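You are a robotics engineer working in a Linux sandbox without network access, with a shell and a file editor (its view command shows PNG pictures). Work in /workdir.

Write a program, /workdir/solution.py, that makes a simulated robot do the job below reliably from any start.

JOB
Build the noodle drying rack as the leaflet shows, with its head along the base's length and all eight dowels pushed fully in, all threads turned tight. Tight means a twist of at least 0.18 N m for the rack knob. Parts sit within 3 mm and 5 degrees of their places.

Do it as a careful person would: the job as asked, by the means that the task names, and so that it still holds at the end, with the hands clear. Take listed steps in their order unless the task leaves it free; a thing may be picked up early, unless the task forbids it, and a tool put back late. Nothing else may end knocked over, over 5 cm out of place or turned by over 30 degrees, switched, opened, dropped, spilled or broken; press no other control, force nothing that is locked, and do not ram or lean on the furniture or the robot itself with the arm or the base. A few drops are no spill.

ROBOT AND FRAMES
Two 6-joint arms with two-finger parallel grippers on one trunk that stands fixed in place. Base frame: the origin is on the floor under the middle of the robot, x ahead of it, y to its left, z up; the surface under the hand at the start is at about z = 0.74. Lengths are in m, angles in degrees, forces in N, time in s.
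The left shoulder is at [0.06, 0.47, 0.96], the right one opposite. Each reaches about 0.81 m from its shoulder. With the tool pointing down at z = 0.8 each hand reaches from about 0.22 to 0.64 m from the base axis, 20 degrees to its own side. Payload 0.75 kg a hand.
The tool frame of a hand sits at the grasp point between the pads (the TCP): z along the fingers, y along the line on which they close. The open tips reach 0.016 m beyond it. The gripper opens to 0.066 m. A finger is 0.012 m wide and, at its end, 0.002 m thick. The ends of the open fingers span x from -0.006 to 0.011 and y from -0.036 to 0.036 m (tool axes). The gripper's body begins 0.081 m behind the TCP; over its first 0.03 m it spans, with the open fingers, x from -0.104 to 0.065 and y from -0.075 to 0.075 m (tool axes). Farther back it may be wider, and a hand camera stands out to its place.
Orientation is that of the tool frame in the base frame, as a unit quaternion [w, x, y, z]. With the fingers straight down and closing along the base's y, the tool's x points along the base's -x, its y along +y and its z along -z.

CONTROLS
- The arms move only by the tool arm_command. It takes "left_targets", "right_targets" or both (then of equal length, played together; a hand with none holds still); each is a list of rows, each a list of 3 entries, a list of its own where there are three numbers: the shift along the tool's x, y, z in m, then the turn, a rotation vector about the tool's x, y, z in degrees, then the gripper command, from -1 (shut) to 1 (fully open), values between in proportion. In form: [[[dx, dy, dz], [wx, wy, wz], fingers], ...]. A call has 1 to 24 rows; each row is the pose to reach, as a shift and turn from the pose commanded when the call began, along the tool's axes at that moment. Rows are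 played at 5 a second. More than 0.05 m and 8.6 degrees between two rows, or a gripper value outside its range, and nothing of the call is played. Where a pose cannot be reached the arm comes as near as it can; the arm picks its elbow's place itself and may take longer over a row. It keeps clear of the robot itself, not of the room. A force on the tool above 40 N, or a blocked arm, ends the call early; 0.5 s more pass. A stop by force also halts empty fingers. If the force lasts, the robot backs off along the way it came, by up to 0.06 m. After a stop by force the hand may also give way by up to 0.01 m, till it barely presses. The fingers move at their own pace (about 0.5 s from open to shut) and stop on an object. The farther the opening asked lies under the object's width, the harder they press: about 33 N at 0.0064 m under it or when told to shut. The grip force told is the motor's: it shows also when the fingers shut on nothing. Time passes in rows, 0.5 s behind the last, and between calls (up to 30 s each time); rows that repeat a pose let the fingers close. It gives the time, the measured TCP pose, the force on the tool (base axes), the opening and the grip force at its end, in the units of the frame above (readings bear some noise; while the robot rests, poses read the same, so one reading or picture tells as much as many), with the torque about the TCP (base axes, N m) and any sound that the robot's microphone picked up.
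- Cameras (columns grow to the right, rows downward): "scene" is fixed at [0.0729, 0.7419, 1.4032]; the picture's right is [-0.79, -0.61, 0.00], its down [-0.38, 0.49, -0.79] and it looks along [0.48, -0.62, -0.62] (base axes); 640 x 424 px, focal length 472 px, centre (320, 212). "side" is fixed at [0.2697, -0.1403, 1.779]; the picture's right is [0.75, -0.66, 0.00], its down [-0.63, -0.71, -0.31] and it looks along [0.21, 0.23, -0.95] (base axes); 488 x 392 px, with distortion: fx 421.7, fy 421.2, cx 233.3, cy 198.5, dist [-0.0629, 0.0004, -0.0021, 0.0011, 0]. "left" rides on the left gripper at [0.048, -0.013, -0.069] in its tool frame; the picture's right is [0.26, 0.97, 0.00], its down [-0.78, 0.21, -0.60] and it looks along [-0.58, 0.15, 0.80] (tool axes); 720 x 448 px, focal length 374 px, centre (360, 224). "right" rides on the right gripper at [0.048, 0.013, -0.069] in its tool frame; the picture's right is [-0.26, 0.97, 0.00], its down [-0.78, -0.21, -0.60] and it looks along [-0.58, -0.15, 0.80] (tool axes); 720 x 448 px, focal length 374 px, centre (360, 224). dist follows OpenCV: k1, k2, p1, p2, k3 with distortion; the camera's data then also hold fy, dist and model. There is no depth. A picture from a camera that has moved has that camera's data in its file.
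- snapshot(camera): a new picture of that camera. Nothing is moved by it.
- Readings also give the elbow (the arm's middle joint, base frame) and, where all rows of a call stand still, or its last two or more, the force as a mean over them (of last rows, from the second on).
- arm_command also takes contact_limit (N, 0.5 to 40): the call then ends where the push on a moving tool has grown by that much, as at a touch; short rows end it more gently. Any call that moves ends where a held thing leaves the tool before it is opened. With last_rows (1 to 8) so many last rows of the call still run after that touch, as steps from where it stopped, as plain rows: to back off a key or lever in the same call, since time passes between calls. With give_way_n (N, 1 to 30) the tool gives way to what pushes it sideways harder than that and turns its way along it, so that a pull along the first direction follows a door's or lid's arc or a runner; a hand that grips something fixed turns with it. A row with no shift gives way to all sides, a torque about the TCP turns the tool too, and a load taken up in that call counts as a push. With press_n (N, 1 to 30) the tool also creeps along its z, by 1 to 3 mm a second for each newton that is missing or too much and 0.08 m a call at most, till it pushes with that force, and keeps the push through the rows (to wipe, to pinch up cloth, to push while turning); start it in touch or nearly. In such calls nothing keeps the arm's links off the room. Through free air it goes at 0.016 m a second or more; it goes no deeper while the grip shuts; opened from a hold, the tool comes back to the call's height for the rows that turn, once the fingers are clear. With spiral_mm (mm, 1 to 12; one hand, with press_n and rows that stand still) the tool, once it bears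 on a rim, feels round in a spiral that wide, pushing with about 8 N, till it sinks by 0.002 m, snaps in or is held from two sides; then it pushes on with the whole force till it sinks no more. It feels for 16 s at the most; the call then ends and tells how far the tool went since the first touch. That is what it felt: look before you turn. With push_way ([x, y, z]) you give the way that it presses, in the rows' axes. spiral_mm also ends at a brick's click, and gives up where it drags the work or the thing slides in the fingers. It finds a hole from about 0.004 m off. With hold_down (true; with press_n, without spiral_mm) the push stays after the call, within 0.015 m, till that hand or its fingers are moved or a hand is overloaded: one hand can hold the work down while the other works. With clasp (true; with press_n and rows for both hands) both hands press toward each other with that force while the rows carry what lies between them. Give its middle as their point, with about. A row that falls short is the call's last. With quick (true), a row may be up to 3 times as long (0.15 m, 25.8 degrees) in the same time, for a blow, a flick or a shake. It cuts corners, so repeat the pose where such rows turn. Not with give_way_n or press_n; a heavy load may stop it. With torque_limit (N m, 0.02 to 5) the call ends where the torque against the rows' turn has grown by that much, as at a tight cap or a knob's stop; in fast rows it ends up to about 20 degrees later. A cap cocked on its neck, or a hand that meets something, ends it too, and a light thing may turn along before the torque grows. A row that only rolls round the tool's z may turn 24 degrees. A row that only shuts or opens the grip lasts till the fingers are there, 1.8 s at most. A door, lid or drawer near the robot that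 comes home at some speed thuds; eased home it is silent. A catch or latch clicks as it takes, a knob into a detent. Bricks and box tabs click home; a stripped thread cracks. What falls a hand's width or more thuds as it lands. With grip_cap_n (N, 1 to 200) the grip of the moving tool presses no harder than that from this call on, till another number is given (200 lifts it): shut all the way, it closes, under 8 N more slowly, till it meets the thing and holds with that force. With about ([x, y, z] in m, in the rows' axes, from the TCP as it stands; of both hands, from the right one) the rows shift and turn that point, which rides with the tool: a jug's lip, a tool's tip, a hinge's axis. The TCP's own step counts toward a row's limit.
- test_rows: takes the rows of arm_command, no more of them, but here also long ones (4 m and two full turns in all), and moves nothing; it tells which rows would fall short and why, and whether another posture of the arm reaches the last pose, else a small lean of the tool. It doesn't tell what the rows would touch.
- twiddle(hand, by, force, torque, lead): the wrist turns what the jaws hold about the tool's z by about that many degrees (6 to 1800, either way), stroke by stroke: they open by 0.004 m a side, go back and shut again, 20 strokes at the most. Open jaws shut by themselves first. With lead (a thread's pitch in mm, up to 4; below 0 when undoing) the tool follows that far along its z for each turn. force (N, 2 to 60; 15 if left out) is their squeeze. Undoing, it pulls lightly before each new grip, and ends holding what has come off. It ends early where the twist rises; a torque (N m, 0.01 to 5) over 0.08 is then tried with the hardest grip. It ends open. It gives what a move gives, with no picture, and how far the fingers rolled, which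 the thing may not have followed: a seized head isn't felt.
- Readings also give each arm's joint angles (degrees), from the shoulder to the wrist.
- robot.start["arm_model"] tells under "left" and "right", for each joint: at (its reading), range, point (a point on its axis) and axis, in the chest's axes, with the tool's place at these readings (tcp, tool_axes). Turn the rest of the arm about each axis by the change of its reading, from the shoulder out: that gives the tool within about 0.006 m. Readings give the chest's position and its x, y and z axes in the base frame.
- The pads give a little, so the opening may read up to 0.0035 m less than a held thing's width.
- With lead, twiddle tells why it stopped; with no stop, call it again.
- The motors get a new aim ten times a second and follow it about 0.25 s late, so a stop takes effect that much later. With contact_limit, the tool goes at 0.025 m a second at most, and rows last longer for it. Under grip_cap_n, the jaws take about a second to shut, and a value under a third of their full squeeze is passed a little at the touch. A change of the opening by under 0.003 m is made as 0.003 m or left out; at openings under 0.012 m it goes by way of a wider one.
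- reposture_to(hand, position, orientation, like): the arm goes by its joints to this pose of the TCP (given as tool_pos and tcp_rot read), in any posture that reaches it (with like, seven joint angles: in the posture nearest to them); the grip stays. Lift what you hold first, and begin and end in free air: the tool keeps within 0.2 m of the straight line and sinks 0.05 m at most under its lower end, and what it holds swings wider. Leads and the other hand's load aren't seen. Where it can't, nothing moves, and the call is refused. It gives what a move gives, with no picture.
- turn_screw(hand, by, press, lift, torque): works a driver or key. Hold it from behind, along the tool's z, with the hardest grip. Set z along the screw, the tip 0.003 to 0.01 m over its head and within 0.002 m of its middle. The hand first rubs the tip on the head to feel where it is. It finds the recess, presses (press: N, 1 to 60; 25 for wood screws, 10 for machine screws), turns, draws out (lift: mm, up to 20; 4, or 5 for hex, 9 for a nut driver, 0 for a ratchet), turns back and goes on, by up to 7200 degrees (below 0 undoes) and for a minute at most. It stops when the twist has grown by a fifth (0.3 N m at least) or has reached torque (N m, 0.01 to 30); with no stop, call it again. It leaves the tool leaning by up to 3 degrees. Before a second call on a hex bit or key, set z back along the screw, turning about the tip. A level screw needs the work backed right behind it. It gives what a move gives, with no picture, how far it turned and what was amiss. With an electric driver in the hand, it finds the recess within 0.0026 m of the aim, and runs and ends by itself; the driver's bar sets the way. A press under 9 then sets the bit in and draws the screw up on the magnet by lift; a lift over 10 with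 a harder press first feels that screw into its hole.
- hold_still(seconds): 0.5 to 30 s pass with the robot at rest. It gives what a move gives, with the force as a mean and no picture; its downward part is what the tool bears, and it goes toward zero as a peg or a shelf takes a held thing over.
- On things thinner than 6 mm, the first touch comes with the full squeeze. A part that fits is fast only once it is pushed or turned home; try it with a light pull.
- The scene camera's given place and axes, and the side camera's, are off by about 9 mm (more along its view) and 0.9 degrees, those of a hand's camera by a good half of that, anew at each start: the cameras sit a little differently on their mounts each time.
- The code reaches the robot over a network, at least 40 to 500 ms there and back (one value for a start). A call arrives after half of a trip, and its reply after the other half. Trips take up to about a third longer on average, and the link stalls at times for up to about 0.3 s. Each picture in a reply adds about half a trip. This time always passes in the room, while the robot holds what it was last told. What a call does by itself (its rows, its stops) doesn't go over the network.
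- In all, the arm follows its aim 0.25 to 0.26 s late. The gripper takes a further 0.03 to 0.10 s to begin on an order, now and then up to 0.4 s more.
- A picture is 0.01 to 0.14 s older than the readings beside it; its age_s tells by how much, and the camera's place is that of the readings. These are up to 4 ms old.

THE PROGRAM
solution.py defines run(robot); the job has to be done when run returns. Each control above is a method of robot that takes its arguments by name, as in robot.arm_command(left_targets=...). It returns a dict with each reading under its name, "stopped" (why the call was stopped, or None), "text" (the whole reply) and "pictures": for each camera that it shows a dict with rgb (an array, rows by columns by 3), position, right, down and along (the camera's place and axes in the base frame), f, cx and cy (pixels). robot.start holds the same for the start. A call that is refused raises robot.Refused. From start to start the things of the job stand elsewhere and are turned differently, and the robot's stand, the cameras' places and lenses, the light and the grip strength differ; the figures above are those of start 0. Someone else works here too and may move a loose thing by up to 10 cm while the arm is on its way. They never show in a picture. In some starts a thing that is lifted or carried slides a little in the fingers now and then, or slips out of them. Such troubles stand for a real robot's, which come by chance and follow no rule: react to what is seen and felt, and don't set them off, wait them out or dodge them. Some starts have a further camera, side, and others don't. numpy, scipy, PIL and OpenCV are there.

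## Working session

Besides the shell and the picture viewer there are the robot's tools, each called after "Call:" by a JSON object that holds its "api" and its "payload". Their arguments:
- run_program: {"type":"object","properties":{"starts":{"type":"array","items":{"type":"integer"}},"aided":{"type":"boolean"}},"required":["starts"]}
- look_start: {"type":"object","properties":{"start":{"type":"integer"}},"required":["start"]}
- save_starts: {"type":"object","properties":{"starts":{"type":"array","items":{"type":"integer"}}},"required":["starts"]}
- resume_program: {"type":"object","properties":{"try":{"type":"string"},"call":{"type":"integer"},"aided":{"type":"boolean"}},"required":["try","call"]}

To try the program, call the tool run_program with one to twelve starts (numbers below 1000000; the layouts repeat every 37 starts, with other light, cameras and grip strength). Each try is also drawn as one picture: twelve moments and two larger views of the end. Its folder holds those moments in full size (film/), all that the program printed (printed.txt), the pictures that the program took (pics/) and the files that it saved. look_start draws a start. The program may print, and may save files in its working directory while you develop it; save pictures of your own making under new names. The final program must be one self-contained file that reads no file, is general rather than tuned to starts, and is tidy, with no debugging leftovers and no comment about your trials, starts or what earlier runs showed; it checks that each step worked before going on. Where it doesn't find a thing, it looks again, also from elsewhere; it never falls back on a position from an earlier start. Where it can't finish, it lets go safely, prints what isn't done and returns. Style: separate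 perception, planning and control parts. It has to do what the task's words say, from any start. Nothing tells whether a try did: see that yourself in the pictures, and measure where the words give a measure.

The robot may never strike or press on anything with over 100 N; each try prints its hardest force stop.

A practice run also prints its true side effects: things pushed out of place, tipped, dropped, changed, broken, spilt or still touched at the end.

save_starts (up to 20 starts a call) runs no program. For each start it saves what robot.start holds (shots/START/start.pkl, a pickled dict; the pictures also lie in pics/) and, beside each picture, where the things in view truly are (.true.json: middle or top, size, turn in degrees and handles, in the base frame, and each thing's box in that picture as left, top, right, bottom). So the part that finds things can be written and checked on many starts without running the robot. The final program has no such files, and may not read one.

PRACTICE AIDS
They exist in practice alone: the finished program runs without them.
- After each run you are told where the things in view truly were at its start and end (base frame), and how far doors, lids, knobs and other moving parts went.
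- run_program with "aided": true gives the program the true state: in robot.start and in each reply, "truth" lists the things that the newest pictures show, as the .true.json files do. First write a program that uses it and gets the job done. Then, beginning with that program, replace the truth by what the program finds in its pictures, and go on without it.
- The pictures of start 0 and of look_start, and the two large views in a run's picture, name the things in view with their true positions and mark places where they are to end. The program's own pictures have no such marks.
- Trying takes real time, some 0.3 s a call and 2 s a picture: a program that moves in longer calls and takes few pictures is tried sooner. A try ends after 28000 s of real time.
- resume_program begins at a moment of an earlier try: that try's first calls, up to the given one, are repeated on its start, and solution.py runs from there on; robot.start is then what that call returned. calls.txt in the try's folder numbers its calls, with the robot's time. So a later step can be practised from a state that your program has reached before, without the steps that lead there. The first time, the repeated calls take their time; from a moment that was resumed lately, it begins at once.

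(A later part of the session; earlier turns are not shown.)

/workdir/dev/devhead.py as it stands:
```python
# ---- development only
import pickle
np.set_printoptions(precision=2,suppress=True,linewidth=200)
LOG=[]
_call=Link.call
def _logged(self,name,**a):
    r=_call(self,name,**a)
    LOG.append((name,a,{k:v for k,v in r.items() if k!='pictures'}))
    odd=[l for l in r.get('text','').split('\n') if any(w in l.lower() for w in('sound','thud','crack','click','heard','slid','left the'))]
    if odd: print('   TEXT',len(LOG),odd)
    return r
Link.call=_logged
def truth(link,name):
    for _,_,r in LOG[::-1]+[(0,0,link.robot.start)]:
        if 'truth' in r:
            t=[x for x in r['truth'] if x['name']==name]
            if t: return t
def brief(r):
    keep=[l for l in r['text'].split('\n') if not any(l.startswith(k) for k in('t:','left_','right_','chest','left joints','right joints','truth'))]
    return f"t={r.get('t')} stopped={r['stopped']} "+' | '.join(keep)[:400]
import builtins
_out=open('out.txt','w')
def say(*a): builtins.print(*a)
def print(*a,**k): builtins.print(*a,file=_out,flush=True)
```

```bash
cd /workdir/dev; ls; cat cfg.txt; cat b.sh; wc -l src/*.py; cat e3.py
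```

```text
b.sh
cfg.txt
devhead.py
dl.py
dv.py
e1.py
e2.py
e3.py
e4.py
ed.py
fronts.pkl
layouts.pkl
lib0.py
mk.py
models0.py
mont.py
o1.txt
o2.txt
off.py
old
rp.py
src
sub.py
t1.py
t10.py
t11.py
t12.py
t13.py
t14.py
t15.py
t16.py
t17.py
t2.py
t20.py
t21.py
t22.py
t23.py
t24.py
t25.py
t26.py
t27.py
t28.py
t29.py
t3.py
t30.py
t4.py
t5.py
t6.py
t7.py
t8.py
t9.py
vis0.py
x0.pkl
dict(resume='/workdir/runs/039_start23/state_6.pkl',last=6)
cd /workdir/dev; cat src/*.py devhead.py $1 > ../solution.py
   149 src/a_geometry.py
   352 src/b_models.py
   274 src/c_vision.py
   207 src/d_survey.py
   550 src/e_planning.py
   288 src/f_control.py
   498 src/g_job.py
  2318 total
import os,sys,time,traceback
CFG=eval(open('/workdir/dev/cfg.txt').read())
SH={x.name:x for x in World.COUNTS}; TN={'base':'rack base','post':'rack post','head':'rack head','knob':'rack knob'}
CALL0=[0]; MEAS=[]
def n(): return CALL0[0]+len(LOG)
def wstate(W):
    pickle.dump(W.front,open('front.pkl','wb'))
    return [(t.name,t.T,t.local,t.holder and t.holder.side,t in W.fitted and 1+W.fitted.index(t),t in W.lost) for t in W.things]
def tr(thing):
    r=LOG[-1][2].get('truth',[]) if LOG else []
    for _,_,r in LOG[::-1][:6]:
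        c=[x for x in r.get('truth',[]) if x['name']==TN.get(thing.name,thing.name)]
        if c:
            x=min(c,key=lambda x:norm(np.array(x['centre'])-thing.T[:3,3]))
            if norm(np.array(x['centre'])-thing.T[:3,3])<.025: return np.array(x['centre'])
_view=Camera.view
def view(self):
    v=_view(self); v.n=n(); v.tag=f'{n():04d}_{self.arm.side}'
    pickle.dump((cv2.imencode('.png',np.clip(v.rgb,0,255).astype(np.uint8))[1],v.f,v.centre,v.motors,self.arm.gap(),self.arm.side),open(f'view_{v.n}.pkl','wb')); return v
Camera.view=view
_measure=measure
def measure(world,views,things,hands=()):
    B=_measure(world,views,things,hands)
    pickle.dump((wstate(world),[(v.n,v.T) for v in views],[world.things.index(t) for t in things],[T for _,T in hands],{a.side:(a.offsets,a.mount,a.gap(),a.tool()) for a in world.arms}),open(f'meas_{n()}.pkl','wb'))
    out=[]
    for t,b in list(zip(things,B))[:2]:
        d=difference(b.T,t.T); out.append(f'{t.name} {b.matched}/{b.shown}x{sum(b.crosswise)}/{len(b.crosswise)} d={(d[:3]*1000).round(1)} {norm(d[3:]):.1f}deg')
    if len(things)==2 and tr(things[0]) is not None and tr(things[1]) is not None: out.append(f'relerr {(1000*(B[1].T[:3,3]-B[0].T[:3,3]-tr(things[1])+tr(things[0]))).round(1)}')
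    print(f'   [{n()}] measure',*out); return B
_command=command
def command(aims,**o):
    try: _command(aims,**o)
    except Stopped as e: print(f'   [{n()}] STOP',e); raise
def wrapm(cls,name,fmt):
    f=getattr(cls,name)
    def g(*a,**k):
        n0=n(); r=f(*a,**k); print(f'   [{n0}-{n()}] {name}',fmt(r,*a)); return r
    setattr(cls,name,g)
wrapm(Job,'take',lambda r,j,g:f'{g.thing.name} {g.arm.side} cost {g.cost:.1f} gap {g.arm.gap()}')
wrapm(Job,'advance',lambda r,j,p,s,short,*k:f'want {short*1000:.0f} got {np.array(s.offset(p.T))*1000}')
wrapm(Job,'inspect',lambda r,*a:r and np.array(r)*1000)
wrapm(Job,'set_aside',lambda r,j,t,*a:f'{t.name} {t.T[:3,3]}')
wrapm(Job,'slide',lambda r,j,t,g,w:f'{t.name} {g.arm.side} {w[-1,:2,3]} -> {t.T[:2,3]} {yaw_of(t.T):.0f}')
wrapm(Job,'present',lambda r,j,p,s,l:np.array(s.offset(p.T))*1000)
wrapm(Job,'check_dowel',lambda r,j,a,s:f'{r} {s.offset(s.part.T)[0]*1000:.1f}')
_fm=find_missing
def find_missing(world,views):
    _fm(world,views); print(f'   [{n()}] find_missing: still',{s.name:world.missing(s) for s in world.COUNTS if world.missing(s)})
    pickle.dump((wstate(world),[(v.n,v.T) for v in views],[],[],{a.side:(a.offsets,a.mount,a.gap(),a.tool()) for a in world.arms}),open(f'find_{n()}.pkl','wb'))
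_drag=drag
def drag(arm,tools):
    _drag(arm,tools); r=arm.link.call('snapshot',camera='scene'); print('   drag end',arm.short_of(tools[-1])*1000,[(x['name'],x['centre'],x['yaw'],x['tilt']) for x in r.get('truth',[]) if x['name'] in('rack base','rack post')])
_wig=wiggle
def wiggle(arm,r):
    z=arm.tool()[2,3]; _wig(arm,r); print(f'      wiggle {r} sank {1000*(z-arm.tool()[2,3]):.1f}')
_press=press_between
def press_between(a,b,way,*k):
    global command
    seq=[]; worst=np.zeros(3); c=command; T=[a.tool(),b.tool()]; R=np.array([way,np.cross(EZ,way),EZ])
    def cc(aims,**o):
        c(aims,**o)
        D=[R@difference(x.tool(),t)[:3]*1000 for x,t in zip((a,b),T)]; L=sys._getframe(1).f_locals; seq.append(f"{L['force']:.0f}:{D[0][0]-D[1][0]:.1f}"); worst[:]=np.maximum(worst,[norm(D[0][1:]),norm(D[1][1:]),abs(D[1][0])])
    command=cc
    try: _press(a,b,way,*k)
    finally: command=c
    print(f'   [{n()}] press {k[0]*1000:.1f} |',*seq,'| drift',worst.round(1))
_roll=Arm.roll
def roll(self,angle,*k,**o):
    try: _roll(self,angle,*k,**o)
    finally:
        if angle not in(-150,0) and abs(self.rolled()-140)>1: print(f'      roll {angle:.1f} at {self.rolled():.1f} gap {self.gap()} twist {self.twist():.2f}')
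Arm.roll=roll
_cal=calibrate
def calibrate(arms,S):
    r=_cal(arms,S); print('   calibrate',len(S),np.percentile(r,[50,90,100])); return r
def run(robot):
    first=0
    if CFG.get('resume') and robot.start['t']>0:
        st0,first,CALL0[0],arms,ws=pickle.load(open(CFG['resume'],'rb')); now=robot.start; robot.start={**now,**st0}
    else: st0={k:robot.start[k] for k in('arm_model','chest position')}
    J=Job(robot); W=J.world; A={a.side:a for a in J.arms}
    if first:
        for a,x in zip(J.arms,arms): a.offsets,a.mount,a.aim,a.trim,a.opening,J.cameras[a].casts,J.overviews[a]=x
        for name,T,local,h,fitted,lost in ws:
            t=Thing(SH[name],local); t.holder=A.get(h); W.things.append(t); W.fitted+=[t]*(fitted>0); t.k=fitted; W.lost+=[t]*lost
        W.fitted.sort(key=lambda t:t.k); d=os.path.dirname(CFG['resume'])
        W.front=pickle.load(open(d+'/front.pkl','rb')) if os.path.exists(d+'/front.pkl') else pickle.load(open('/workdir/dev/fronts.pkl','rb'))[int(d.split('start')[1])]
    if first>8:
        global plan_dowels
        _pd=plan_dowels; h=W.one(HEAD); side='left' if (inv(h.T)@[t for t in W.fitted if t.shape is DOWEL][0].T)[1,3]>0 else 'right'
        plan_dowels=lambda w,seats:(side not in seats[0].sides,None) if len(seats)==8 else _pd(w,seats)
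    steps=J.steps; t0=time.time()
    def logged():
        for i,(name,step) in enumerate(steps()):
            if i<first: continue
            pickle.dump((st0,i,n(),[(a.offsets,a.mount,a.aim,a.trim,a.opening,J.cameras[a].casts,J.overviews[a]) for a in J.arms],wstate(W)),open(f'state_{i}.pkl','wb'))
            if i>CFG.get('last',99): return
            print(f'== {i} {name} call {n()} t={J.arms[0].link.readings["t"]} real {time.time()-t0:.0f}')
            yield name,step
    J.steps=logged
    try: J.run()
    except Exception: print(traceback.format_exc()); say('CRASH')
    pickle.dump((st0,LOG),open('log.pkl','wb'))
    say(f'calls {n()} real {time.time()-t0:.0f}',*[l.strip()[:90]+' |' for l in open('out.txt') if l[0] not in ' ='][-8:])
```

```bash
cd /workdir/dev; cat src/g_job.py
```

```text
# ================================================================================ the job

class Job:
    """The steps of the leaflet. Each can be taken up again after a trouble."""
    MIDDLE = np.array([0.5, 0.0, TABLE_Z + 0.02])
    SIDE_PLACES = ((0.37, 0.2), (0.38, 0.38), (0.57, 0.36), (0.58, 0.2))

    def __init__(self, robot):
        link = Link(robot)
        self.arms = [Arm(link, side) for side in ('left', 'right')]
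        self.cameras = {arm: Camera(arm) for arm in self.arms}
        self.world = World(self.arms)
        self.overviews = {arm: [] for arm in self.arms}
        self.doubted = []

    # ---------------------------------------------------------------- getting about

    def travel(self, arm, goal):
        self.check_holds()
        if not self.world.held(arm):
            arm.opening = FULL_GAP
        clearance = Clearance(arm, self.world, max(arm.opening, arm.gap()))
        arm.follow(plan_route(arm, clearance, goal), pause=2)

    def go(self, arm, tool):
        self.travel(arm, arm.solve(tool, np.zeros(6)))

    def park(self, arm):
        if np.abs(arm.joints() - park_posture(arm)).max() > 6:
            self.travel(arm, park_posture(arm))

    def park_all(self):
        for arm in sorted(self.arms, key=lambda arm: -arm.tool()[2, 3]):
            self.park(arm)

    def check_holds(self):
        for arm in self.arms:
            thing = self.world.held(arm)
            if thing and not arm.grips(GRIPS[thing.shape].width):
                self.world.lose(thing)
                raise Trouble(f'the {thing.name} slipped out of the {arm.side} hand')

    # ---------------------------------------------------------------- looking

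    def look_over(self, arm, centre, count):
        """Views of a point of the table from postures that have not been used yet."""
        self.park(self.world.other(arm))
        views = []
        for q in plan_overviews(arm, self.world, np.array(centre), count, self.overviews[arm]):
            self.overviews[arm].append(q)
            self.travel(arm, q)
            views.append(self.cameras[arm].view())
        return views

    def look_to_the_side(self, arm):
        side = np.sign(arm.kin.shoulder[1])
        return [view for x, y in self.SIDE_PLACES for view in self.look_over(arm, (x, side * y, TABLE_Z), 1)]

    def find_base(self):
        for arm in self.arms * 3:
            for view in self.look_over(arm, self.MIDDLE, 1):
                for _, T in likely_poses([view], BASE, count=1, least=0.55):
                    return T
        raise Trouble('the base is not to be seen')

    def survey(self):
        """Calibrates the arms and their cameras on the base, and finds all the things."""
        world = self.world
        world.things, world.fitted, world.lost = [], [], []
        for arm in self.arms:
            arm.anchor()
        self.park_all()
        centre, central, views = self.find_base()[:3, 3], [], []
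        for arm in self.arms:
            central += self.look_over(arm, centre, 6)
            views += self.look_to_the_side(arm)
        views += central
        rough = [found for view in central for found in likely_poses([view], BASE, count=1)]
        for _, T in sorted(rough, key=lambda found: -found[0])[:3]:
            base = Thing(BASE, T)
            calibrate_on(world, central, [base], 0.02, 3)
            if calibrate_on(world, central, [base], 0.003, 0.5):
                break
        else:
            raise Trouble('the pictures of the base do not agree')
        for view in views:
            view.relocate()
        world.place(BASE, base.T)
        world.fitted.append(world.one(BASE))
        find_missing(world, views)
        calibrate_on(world, views, world.all(BASE, HEAD, POST), 0.002, 0.3)
        world.front = table_front(views, world.scenery())

    def find_all(self):
        """Looks for what is missing: first where it was last, then all over the table."""
        world = self.world
        free = [arm for arm in self.arms if not world.held(arm)]
        for wide in (False, False, True, True):
            views = []
            for place in {tuple(thing.T[:2, 3].round(1)) for thing in world.lost}:
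                arm = min(free, key=lambda arm: norm(arm.kin.shoulder[:2] - place))
                views += self.look_over(arm, (*place, TABLE_Z), 2)
            for arm in free if wide and world.keep_out() else ():
                views += self.look_over(arm, self.MIDDLE, 2) + self.look_to_the_side(arm)
            if views:
                find_missing(world, views)
        if world.keep_out():
            raise Trouble('not to be seen: ' + ', '.join(shape.name for shape in world.COUNTS if world.missing(shape)))

    def watch(self, arm, centre, subjects, across, count=1):
        """Close views of things around a point, each from a direction across those before."""
        views = []
        for _ in range(count):
            q, sight = plan_close_view(arm, self.world, centre, subjects, across)
            self.travel(arm, q)
            views.append(self.cameras[arm].view())
            across = [*across, sight]
        return views

    def locate(self, views, things, hands=()):
        """Updates things from close views. The first must show, or it counts as lost."""
        bodies = measure(self.world, views, things, hands)
        if not bodies[0].confirmed():
            self.world.lose(things[0])
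            raise Trouble(f'the {things[0].name} is not where it was')
        for thing, body in list(zip(things, bodies))[::-1]:
            if body.confirmed():
                self.world.move(thing, body.T)
        return bodies

    # ---------------------------------------------------------------- taking and putting down

    def close_on(self, grasp):
        arm, thing = grasp.arm, grasp.thing
        self.park(self.world.other(arm))
        self.go(arm, backed(thing.T @ grasp.turn @ grasp.hold, STAND_OFF))
        for _ in range(3):
            self.locate([self.cameras[arm].view()], company(self.world, thing))
            tool = thing.T @ grasp.turn @ grasp.hold
            if norm(arm.short_of(backed(tool, STAND_OFF))) < 0.008:
                break
            arm.glide(backed(tool, STAND_OFF))
        try:
            self.pinch(arm, tool, grasp.grip, thing)
        except Trouble:
            self.world.lose(thing)
            raise

    def pinch(self, arm, tool, grip, thing):
        """Moves the opened fingers in, to a tool pose, and shuts them on a thing."""
        try:
            arm.opening = grip.opening
            arm.settle(backed(tool, 0.03), 0.0012, loose=tool[:3, 2])
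            self.check_unmoved(arm, thing)
            arm.settle(tool, 0.001, 0.006)
            self.check_unmoved(arm, thing)
            arm.set_opening(0)
            if not arm.grips(grip.width):
                raise Trouble(f'the fingers did not close on the {thing.name}')
        except Trouble:
            self.withdraw(arm, grip.opening)
            raise

    def check_unmoved(self, arm, thing):
        """A loose thing may be moved while the hand comes. These views are poor, so they raise
        a doubt about each thing only once."""
        if thing in self.world.loose(thing.shape) and thing not in self.doubted:
            if not measure(self.world, [self.cameras[arm].view()], [thing])[0].unmoved():
                self.doubted.append(thing)
                raise Trouble(f'the {thing.name} seems to have been moved')

    def take(self, grasp):
        self.close_on(grasp)
        grasp.thing.holder, grasp.thing.local = grasp.arm, inv(grasp.hold)
        grasp.arm.glide(shifted(grasp.arm.tool(), LIFT), 0.012)
        self.check_holds()

    def withdraw(self, arm, opening):
        arm.relax()
        arm.set_opening(opening)
        self.draw_back(arm)

    @staticmethod
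    def draw_back(arm):
        for distance in (0.06, 0.04, 0.02):
            with suppress(NoPlan):
                return arm.glide(backed(arm.tool(), distance), 0.012)

    def let_go(self, thing):
        arm = thing.holder
        thing.hand_over(None)
        self.withdraw(arm, GRIPS[thing.shape].opening)

    def set_aside(self, thing, seat=None, reserved=()):
        """Puts a thing on a free spot of the table from which it can be taken to its seat."""
        grasp, spot = plan_spot(self.world, thing, seat, reserved)
        arm = grasp.arm
        if not thing.holder:
            self.take(grasp)
        self.park(self.world.other(arm))
        self.go(arm, shifted(spot, LIFT) @ inv(thing.local))
        arm.settle(shifted(spot, 0.012 * EZ) @ inv(thing.local), 0.002)
        arm.glide(shifted(spot, -0.003 * EZ) @ inv(thing.local), 0.003, in_touch=True)
        self.check_holds()
        self.let_go(thing)
        thing.T = levelled(thing.T, MIDDLE_HEIGHT[thing.shape])

    def slide(self, thing, grasp, way):
        """Moves a thing over the table by taking the part that is grasped along a way."""
        world, arm, height = self.world, grasp.arm, MIDDLE_HEIGHT[thing.shape]
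        self.close_on(grasp)
        hold, tools = inv(thing.T) @ arm.tool(), way @ grasp.turn @ grasp.hold
        with suppress(Trouble):
            drag(arm, shifted(tools, (arm.tool()[2, 3] - tools[0, 2, 3]) * EZ))
        world.move(thing, levelled(arm.tool() @ inv(hold), height))
        self.withdraw(arm, FULL_GAP)
        self.park(arm)
        self.locate(self.look_over(arm, thing.T[:3, 3], 2), company(world, thing))
        world.move(thing, levelled(thing.T, height))

    def fetch(self, part, seat):
        """Gets a part into a hand so that it can be fitted."""
        if part.shape is HEAD and not part.holder and least_pick_cost(self.world, part) == np.inf:
            self.slide(part, *plan_pull(self.world, part, seat))
        try:
            grasp = plan_turn(self.world, part, seat) if part.holder else plan_grasp(self.world, part, seat)
        except NoPlan:
            self.set_aside(part, seat)
            grasp = plan_grasp(self.world, part, seat)
        if not part.holder:
            self.take(grasp)

    # ---------------------------------------------------------------- fitting

    def present(self, part, seat, looks):
        """Holds a part before its seat and measures both."""
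        world, arm = self.world, part.holder
        part.local = part.local @ inv(plan_turn(world, part, seat))
        self.go(arm, seat.place(seat.hover) @ inv(part.local))
        end = seat.leading_end(seat.hover)
        across = [seat.way] + [unit(end - apply(arm.tool(), arm.mount[:3, 3]))] * (looks == 1)
        views = self.watch(world.other(arm), end + 0.015 * seat.way, [part, seat.parent], across, looks)
        views.insert(0, self.cameras[arm].view())
        self.check_holds()
        body = self.locate(views, [seat.parent, part], arm.hand())[1]
        if not body.confirmed():
            if part in self.doubted:
                self.set_aside(part, seat)
                world.lose(part)
            self.doubted.append(part)
            raise Trouble(f'the {part.name} is not seen well in the hand')

    def line_up(self, part, seat):
        part.holder.settle(seat.aim(seat.hover) @ inv(part.local), 0.002)
        part.holder.settle(seat.aim(seat.depth + 0.004) @ inv(part.local), step=0.005, loose=seat.way)

    def advance(self, part, seat, short, wiggles=()):
        """Moves a part in till it is so far short of home, and wiggles it where it catches."""
        part.holder.glide(seat.aim(short) @ inv(part.local), 0.003, in_touch=True)
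        for radius in wiggles:
            self.check_holds()
            if seat.offset(part.T)[0] > max(short, 0) + 0.0025:
                wiggle(part.holder, radius)
        self.check_holds()

    def back_out(self, part, seat):
        seat.misses += 1
        part.holder.glide(seat.place(seat.hover) @ inv(part.local), 0.004, in_touch=True)

    def inspect(self, seat, part, views):
        """How far the part is short of home and off its way, by the pictures."""
        parent, body = measure(self.world, views, [seat.parent, part])
        if parent.confirmed():
            self.world.move(seat.parent, parent.T)
        if not body.confirmed():
            return None
        part.T = body.T
        return seat.offset(part.T)

    def fit_part(self, seat):
        """Fits the post, the head or the knob, which all slide into place."""
        part = self.world.one(seat.shape)
        self.fetch(part, seat)
        arm = part.holder
        self.present(part, seat, 2)
        slack = max(0.003, seat.depth / 4)
        try:
            self.line_up(part, seat)
            for short, enough in ((seat.depth - 0.007, seat.depth - 0.004), (-0.003, slack)):
                self.advance(part, seat, short, (0.002, 0.004, 0.006))
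                if seat.offset(part.T)[0] > enough:
                    raise Trouble(f'the {part.name} did not go in')
        except Trouble:
            if part.holder:
                self.back_out(part, seat)
            raise
        self.let_go(part)
        offset = self.inspect(seat, part, [self.cameras[arm].view() for arm in (self.world.other(arm), arm)])
        if offset is None:
            self.world.lose(part)
        if offset is None or offset[0] > slack or offset[1] > 0.007:
            raise Trouble(f'the {part.name} is not in its place')
        part.T = seat.place()
        self.world.fitted.append(part)

    def bring_within_reach(self):
        """Slides the base, by its post, to where the arms can do the rest."""
        world, base = self.world, self.world.one(BASE)
        for slides_made in range(6):
            base.T = nearest_turn(base.T, HALF_TURNS, np.eye(4))
            world.one(POST).T = base.T @ POST_ON_BASE
            way, in_the_way = plan_station(world, 1.5 + 0.7 * slides_made)
            if way is None:
                return
            head = Thing(HEAD, way[-1] @ POST_ON_BASE @ HEAD_ON_POST)
            seats = {HEAD: head_seat(Thing(POST, way[-1] @ POST_ON_BASE)), KNOB: knob_seat(head)}
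            for part in in_the_way:
                with suppress(NoPlan):
                    self.set_aside(part, seats[part.shape], [Thing(BASE, T) for T in way[::2]])
            grasp, way = plan_base_slide(world, way)
            if not grasp:
                raise NoPlan('no hand can slide the base')
            self.slide(base, grasp, way)
        raise Trouble('the base does not get to its place')

    def twist_knob(self, twist, off_axis=0.0):
        """Lets a hand twist the knob, with the pads so far to the side of its axis."""
        head, knob, opening = self.world.one(HEAD), self.world.one(KNOB), GRIPS[KNOB].opening
        arm = min(self.arms, key=lambda arm: twisting_cost(arm, head.T))
        self.park(self.world.other(arm))
        self.go(arm, before_knob(arm, head.T))
        self.locate([self.cameras[arm].view()], [head, knob])
        tool = over_knob(arm, head.T) @ pose(p=-off_axis * EX)
        arm.opening = opening
        try:
            arm.settle(backed(over_knob(arm, head.T, 8), 0.03), 0.0015)
            arm.settle(tool, 0.0008, 0.006)
            twist(arm, arm.solve(tool), opening - 0.005)
        finally:
            arm.relax()
            arm.set_opening(opening)
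            arm.roll(0)
            arm.glide(before_knob(arm, head.T), 0.008)
        return arm

    def screw_knob_down(self, seat):
        """If the knob resists before it is down, it has jammed and is undone."""
        world, knob = self.world, self.world.one(KNOB)
        arm = self.twist_knob(screw_down)
        knob.T = seat.place(-THREAD_TRAVEL / 2)
        views = self.watch(world.other(arm), seat.leading_end(), [knob, seat.parent], [seat.way] * 2)
        offset = self.inspect(seat, knob, [*views, self.cameras[arm].view()])
        if offset is None:
            raise Trouble('the knob is not seen well')
        if offset[0] > 0.002 - THREAD_TRAVEL:
            self.twist_knob(unscrew)
            raise Trouble('the knob jammed on its thread')
        knob.T = seat.place(-THREAD_TRAVEL)

    def back_up(self, backer, seat):
        """Sets a hand's fingertips against the head, opposite a seat."""
        choice = plan_backing(self.world, backer, seat)
        self.go(backer, shifted(backed(backing_poses(seat)[choice], 0.04), 0.02 * seat.way))
        head, = measure(self.world, [self.cameras[backer].view()], [seat.parent], self.world.other(backer).hand())
        if not head.confirmed():
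            raise Trouble(f'the {backer.side} hand does not see the head')
        tool = head.T @ inv(seat.parent.T) @ backing_poses(seat)[choice]
        backer.opening = BACKING_OPENING
        backer.settle(shifted(tool, 0.007 * seat.way), 0.002)
        backer.settle(tool, 0.001, 0.003)

    def push_in(self, dowel, seat):
        """Pushes a dowel home, with the other hand holding against it. The hand lets go only if
        it gets there; if not, it draws the dowel back."""
        arm, backer = dowel.holder, self.world.other(dowel.holder)
        self.back_up(backer, seat)
        backing = backer.tool()

        def short():
            return seat.offset(dowel.T)[0] - backer.short_of(backing) @ seat.way

        try:
            if short() > seat.depth:
                self.line_up(dowel, seat)
                self.advance(dowel, seat, seat.depth - 0.005)
            before = np.inf
            while 0.005 < short() < before - 0.002 or before == np.inf:
                before = short()
                press_between(arm, backer, seat.way, before, before - seat.depth + 0.007)
            if short() > 0.005:
                raise Trouble('the dowel did not go into its hole')
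            dowel.hand_over(None)
            dowel.T, seat.part = seat.place(), dowel
            self.world.fitted.append(dowel)
            arm.set_opening(GRIPS[DOWEL].opening)
        except Trouble:
            if dowel.holder:
                self.back_out(dowel, seat)
            raise
        finally:
            backer.glide(shifted(backer.tool(), 0.015 * seat.way + 0.04 * EZ), 0.01)
        self.draw_back(arm)

    def push_again(self, arm, seat):
        """Takes hold of the dowel that sticks in a seat and pushes it further."""
        dowel, grip = seat.part, GRIPS[DOWEL]
        self.go(arm, backed(dowel.T @ grip.holds[0], 0.05))
        self.pinch(arm, dowel.T @ grip.holds[0], grip, dowel)
        self.world.fitted.remove(dowel)
        seat.part = None
        dowel.hand_over(arm)
        self.push_in(dowel, seat)

    def check_dowel(self, arm, seat):
        """Tells whether the dowel that sticks in a seat is fully in."""
        world, dowel, across = self.world, seat.part, [seat.way] * 3
        self.park(world.other(arm))
        for _ in range(3):
            views = self.watch(arm, seat.place(0.025)[:3, 3], [dowel, seat.parent], across)
            self.locate(views, [seat.parent])
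            short = stand_out(world, views, seat, dowel)
            if short is not None:
                dowel.T = seat.place(max(short, 0))
                return short < 0.0012
            across.append(unit(dowel.T[:3, 3] - views[0].T[:3, 3]))
        seat.part = None
        world.fitted.remove(dowel)
        world.lose(dowel)
        raise Trouble('the dowel does not stick in its hole')

    def fit_dowel(self, seat, later_seats):
        world = self.world
        arm = next(arm for arm in self.arms if arm.side in seat.sides)
        if not seat.part:
            held = [dowel for dowel in world.all(DOWEL) if dowel.holder]
            dowel = held[0] if held else plan_dowels(world, [seat, *later_seats])[1]
            self.fetch(dowel, seat)
            self.present(dowel, seat, 1)
            self.push_in(dowel, seat)
        if not self.check_dowel(arm, seat):
            self.push_again(arm, seat)
            if not self.check_dowel(arm, seat):
                raise Trouble('the dowel is not fully in')

    # ---------------------------------------------------------------- the order of work

    def steps(self):
        world = self.world
        yield 'looking over the table', self.survey
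        yield 'finding all parts', self.find_all
        seat = post_seat(world.one(BASE))
        yield 'the post into the base', lambda: self.fit_part(seat)
        yield 'the base within reach', self.bring_within_reach
        seat = head_seat(world.one(POST))
        yield 'the head onto the post', lambda: self.fit_part(seat)
        seat = knob_seat(world.one(HEAD))
        yield 'the knob onto the stud', lambda: self.fit_part(seat)
        yield 'the knob down', lambda: self.screw_knob_down(seat)
        yield 'the knob tight', lambda: self.twist_knob(screw_tight, PAD_MIDDLE)
        orders = [[dowel_seat(world.one(HEAD), face, along) for face, along in product(faces, HOLES_ALONG_HEAD)]
                  for faces in ((1, -1), (-1, 1))]
        seats = min(orders, key=lambda seats: plan_dowels(world, seats)[0])
        while seats:
            seat = seats.pop(0)
            yield seat.name, lambda: self.fit_dowel(seat, seats)
        yield 'the hands clear', self.park_all

    def give_up(self):
        """Puts down what the hands hold and takes them out of the way."""
        for arm in self.arms * 2:
            with suppress(Trouble):
                self.check_holds()
                if self.world.held(arm):
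                    self.set_aside(self.world.held(arm))
                self.park(arm)

    def run(self):
        for name, step in self.steps():
            for _ in range(7):
                with suppress(Trouble):
                    self.check_holds()
                try:
                    if self.world.lost:
                        self.find_all()
                    step()
                    break
                except Trouble as trouble:
                    print(f'{name}: {trouble}')
            else:
                self.give_up()
                print(f'Not done: {name} and all that follows it.')
                return
        print('The rack is built.')


def run(robot):
    Job(robot).run()
```

```bash
cd /workdir/dev; cat src/f_control.py
```

```text
# ================================================================================ control

class Stopped(Trouble):
    """The robot ended a move early."""


class Link:
    """Passes calls to the robot and keeps its latest readings."""

    def __init__(self, robot):
        self.robot, self.readings = robot, robot.start

    def call(self, name, **arguments):
        try:
            reply = getattr(self.robot, name)(**arguments)
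        except self.robot.Refused as refusal:
            raise Trouble(f'the robot refused {name}: {refusal}') from refusal
        if 'left_tool_pos' in reply:
            self.readings = reply
        return reply


class Arm:
    """One arm. Joint angles and poses are the calibrated ones, unless they are called motor
    angles or aims."""
    STIFFNESS = np.array([2.55, 4.0, 5.5, 1.45, 2.7, 0.165])

    def __init__(self, link, side):
        self.link, self.side = link, side
        self.kin = Kinematics(link.robot.start, side)
        self.offsets, self.mount = np.zeros(6), CAMERA_MOUNT[side]
        self.opening, self.aim, self.trim = FULL_GAP, None, np.zeros(6)

    def reading(self, name):
        return self.link.readings[f'{self.side}_{name}']

    def motors(self):
        told = np.array(self.reading('joint angles'))[Kinematics.USED]
        w, x, y, z = self.reading('tcp_rot')
        fine = self.kin.inverse(pose(Rotation.from_quat([x, y, z, w]).as_matrix(), self.reading('tool_pos')), told)
        return fine if np.abs(fine - told).max() < 1 else told

    def joints(self):
        return self.motors() + self.offsets

    def tool(self):
        return self.kin.forward(self.joints())

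    def gap(self):
        return self.reading('finger_gap')

    def hand(self):
        return [(hand_shape(self.gap()), self.tool())]

    def grips(self, width):
        return width - 0.0065 < self.gap() < width + 0.003

    def picture(self):
        return self.link.call('snapshot', camera=self.side)['pictures'][self.side]

    def solve(self, T, near=None):
        q = self.kin.inverse(T, self.joints() if near is None else near)
        if self.kin.room(q - self.offsets) < -2:
            raise NoPlan(f'the {self.side} arm cannot reach a pose that it needs')
        return q

    def aim_for(self, q, way=0, force=np.zeros(3)):
        """The aim that brings the soft joints to q against sag and friction, moving each the
        given way (-1 to 1), with the TCP exerting a force."""
        overhang = self.kin.overhang(q)
        sag = np.array([0, -0.13 - 1.52 * overhang, -0.34, 0, 0, 0]) + self.trim
        friction = np.array([0.155, 0.48 + 0.76 * overhang, 0.38, 0.18, 0.17, 0.14])
        torques = np.degrees(self.kin.jacobian(q)[:, :3] @ force)
        return q - self.offsets + sag + way * friction + torques / self.STIFFNESS

    def anchor(self):
        """Rows count from the commanded pose, which no reading tells: this sets it."""
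        aim = self.aim_for(self.joints())
        T = self.kin.forward(aim)
        x, y, z, w = Rotation.from_matrix(T[:3, :3]).as_quat().tolist()
        self.link.call('reposture_to', hand=self.side, position=T[:3, 3].tolist(), orientation=[w, x, y, z],
                       like=np.insert(aim, 2, 0).tolist())
        self.aim = aim

    def spaced(self, aims):
        """The aims, with more between them where a row would be too long."""
        out, last = [], self.aim
        for aim in aims:
            for count in range(1, 200):
                steps = np.linspace(last, aim, count + 1)
                d = difference(self.kin.forward(steps[1:]), self.kin.forward(steps[:-1]))
                only_roll = np.abs(aim - last)[:5].max() < 1e-6
                turn = np.abs(aim - last).max() / count / 22 if only_roll else max(
                    norm(d[:, 3:]).max() / 8, np.abs(aim - last).max() / count / 12)
                if norm(d[:, :3]).max() < 0.042 and turn < 1:
                    break
            out += list(steps[1:])
            last = aim
        return out

    def rows(self, aims):
        steps = inv(self.kin.forward(self.aim)) @ self.kin.forward(aims)
        fingers = float(np.clip(2 * self.opening / FULL_GAP - 1, -1, 1))
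        return [[D[:3, 3].tolist(), rotvec(D[:3, :3]).tolist(), fingers] for D in steps]

    def send(self, aims, **options):
        aims = self.spaced(aims)
        for i in range(0, len(aims), 24):
            command({self: aims[i:i + 24]}, **options)

    def follow(self, path, in_touch=False, pause=0, force=np.zeros(3)):
        """Moves through joint angles, then eases the aim so that the joints rest at the last.
        In free air, what the joints fall short trims later aims."""
        before = last = self.joints()
        way, aims = np.zeros(6), []
        for q in path:
            moved = np.abs(q - last) > 0.03
            way, last = np.where(moved, np.sign(q - last), way), np.where(moved, q, last)
            aims += [self.aim_for(q, way, force)] * (1 + pause)
        self.send(aims + [aims[-1]] * (3 - pause) + [self.aim_for(path[-1], 0.3 * way, force)])
        short = path[-1] - self.joints()
        if not in_touch and np.abs(short).max() < 2.5:
            gain = 0.4 + 0.03 * min(np.abs(path[-1] - before).max(), 10)
            self.trim = np.clip(self.trim + gain * np.clip(short, -0.8, 0.8) * np.abs(way), -1.5, 1.5)

    def straight(self, T, step=0.02):
        """Joint angles along the straight way to a pose."""
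        q, here = self.joints(), self.tool()
        d = difference(T, here)
        count = int(max(norm(d[:3]) / step, norm(d[3:]) / min(6, 300 * step))) + 1
        path = []
        for i in range(count):
            q = self.solve(nudged(here, d * (i + 1) / count), q)
            path.append(q)
        return path

    def glide(self, T, step=0.02, in_touch=False):
        self.follow(self.straight(T, step), in_touch)

    def short_of(self, T):
        return T[:3, 3] - self.tool()[:3, 3]

    def settle(self, T, tolerance=0.0006, step=0.01, loose=np.zeros(3)):
        """Goes to a pose and corrects till it is there; along `loose` it may be further off."""
        for attempt in range(9):
            d = difference(T, self.tool())
            miss = d[:3] - 0.7 * (d[:3] @ loose) * loose
            if max(norm(miss), norm(d[3:]) / 1000) < tolerance * (1 + 0.08 * attempt):
                return
            self.glide(T, step)
        if norm(self.short_of(T)) > 0.003 + tolerance:
            raise Trouble(f'the {self.side} hand does not get to its place')

    def relax(self):
        """Stops pressing on whatever the hand touches."""
        aim = self.aim_for(self.joints())
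        self.send([(self.aim + aim) / 2, aim, aim])

    def set_opening(self, opening):
        self.opening = opening
        self.send([self.aim] * 3)

    def rolled(self):
        """The last joint's angle, counted clockwise as seen along the fingers."""
        return self.kin.sense * self.motors()[5]

    def roll(self, angle, pace=20, **options):
        """Turns the last joint alone to such an angle, by `pace` degrees a row."""
        goal = np.r_[self.aim[:5], self.kin.sense * angle]
        count = int(abs(goal[5] - self.aim[5]) / pace) + 1
        self.send([*np.linspace(self.aim, goal, count + 1)[1:], goal, goal], **options)

    def twist(self):
        """The torque that resists a clockwise roll."""
        return -self.tool()[:3, 2] @ self.reading('ft_torque')


def command(aims, **options):
    """Plays lists of aims, one for each arm given."""
    link = next(iter(aims)).link
    reply = link.call('arm_command', **{f'{arm.side}_targets': arm.rows(aims[arm]) for arm in aims}, **options)
    for arm in aims:
        arm.aim = aims[arm][-1]
    if reply['stopped']:
        for arm in aims:
            arm.anchor()
        raise Stopped(f"a move was stopped: {reply['stopped']}")


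def drag(arm, tools):
    """Takes something that rubs on the table through tool poses. The hand presses it down a
    little and makes up for the lag as it goes."""
    path, lag = [arm.joints()], np.zeros(6)
    for tool in tools[1:]:
        path.append(arm.solve(tool, path[-1]))
    for stretch in np.array_split(path[1:], len(path) // 5 + 1) + [np.array(path[-1:])]:
        arm.follow(stretch + lag, in_touch=True, pause=1, force=-3 * EZ)
        lag = np.clip(lag + 0.7 * (stretch[-1] - arm.joints()), -2.5, 2.5)


def wiggle(arm, radius):
    """Presses down lightly and circles, so that a part that has caught on a rim slides in."""
    here = arm.tool()
    circles = [nudged(here, np.r_[radius * spin(2, angle)[:, 0], 0, 0, 600 * radius * np.sin(np.radians(angle / 2))])
               for angle in range(0, 721, 60)]
    arm.follow([arm.solve(T) for T in (*circles, here)], in_touch=True, force=-6 * EZ)


def press_between(pusher, backer, way, travel, entry):
    """One hand pushes along `way` by about `travel`, till it meets a firm stop, while the other
    holds against it. The force rises in small steps, equal on both sides, and each hand is steered
    to stay on its line. Over the `entry` part of the travel the force stays so low that the
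    fingers cannot slide."""
    arms, signs = (pusher, backer), (1, -1)
    starts = [arm.tool() for arm in arms]
    steering, force, balance, closed = np.zeros((2, 6)), 0.0, 0.0, 0.0

    def aims(share):
        goals = [arm.solve(T) for arm, T in zip(arms, (shifted(starts[0], closed * way), starts[1]))]
        ahead = np.clip(20 * (pusher.solve(shifted(pusher.tool(), 0.002 * way)) - pusher.joints()), -1, 1)
        return [arm.aim_for(q, share * ahead * (sign > 0), share * (sign * force - balance) * way) + share * steer
                for arm, q, sign, steer in zip(arms, goals, signs, steering)]

    for _ in range(40):
        shorts = np.array([difference(start, arm.tool()) for arm, start in zip(arms, starts)])
        along = shorts[:, :3] @ way
        gained, closed = along[1] - along[0] - closed, along[1] - along[0]
        most = 9 if closed < entry else 18 if closed < travel - 0.003 else 12
        if gained < 0.0015 and force >= most or closed > travel + 0.006:
            break
        if gained < 0.0015:
            force += 3
        balance -= 200 * (along[1] + gained / 2)
        shorts[:, :3] -= np.outer(along, way)
        steering += [0.5 * np.linalg.lstsq(arm.kin.jacobian(arm.joints()).T, short, 1e-6)[0]
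                     for arm, short in zip(arms, shorts)]
        steering = np.clip(steering, -1.5, 1.5)
        command({arm: [(arm.aim + aim) / 2, aim, aim] for arm, aim in zip(arms, aims(1))})
    command(dict(zip(arms, zip(*[aims(share) for share in (0.8, 0.6, 0.4, 0.2, 0, 0)]))))


def regrip(arm, q, opening, angle):
    """Opens the fingers, rolls the hand to an angle and grips again at the posture q, pressing
    down a little so that a thread takes."""
    def bear_down(force):
        arm.send([np.r_[arm.aim_for(q, 0, -force * EZ)[:5], arm.aim[5]]] * 3)

    bear_down(0)
    arm.set_opening(opening)
    arm.roll(angle)
    arm.trim[:5] += 0.3 * (q - arm.joints())[:5]
    bear_down(0)
    arm.set_opening(0)
    bear_down(5)


def unscrew(arm, q, opening):
    """Turns what lies between the fingers anticlockwise by three strokes."""
    for _ in range(3):
        regrip(arm, q, opening, 140)
        arm.roll(-150, 10)


def screw_down(arm, q, opening):
    """Turns what lies between the fingers clockwise, stroke by stroke, till it begins to resist."""
    for _ in range(10):
        regrip(arm, q, opening, -150)
        try:
            arm.roll(140, 6.5, torque_limit=0.17)
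        except Stopped:
            return
    raise Trouble('the thread does not take')


def screw_tight(arm, q, opening):
    """Turns it on in small steps till the twist is well above what is asked, the wrist's own
    friction taken off. It grips anew when it begins to roll out of the pads."""
    for _ in range(3):
        regrip(arm, q, opening, -12)
        gap = arm.gap()
        while arm.rolled() < 25 and arm.gap() > gap - 0.002:
            asked = arm.rolled() + 3.5
            arm.roll(asked)
            if arm.twist() > 2 * TIGHT_TWIST or asked - arm.rolled() > 3:
                return arm.roll(arm.rolled())
    raise Trouble('the knob does not get tight')
```

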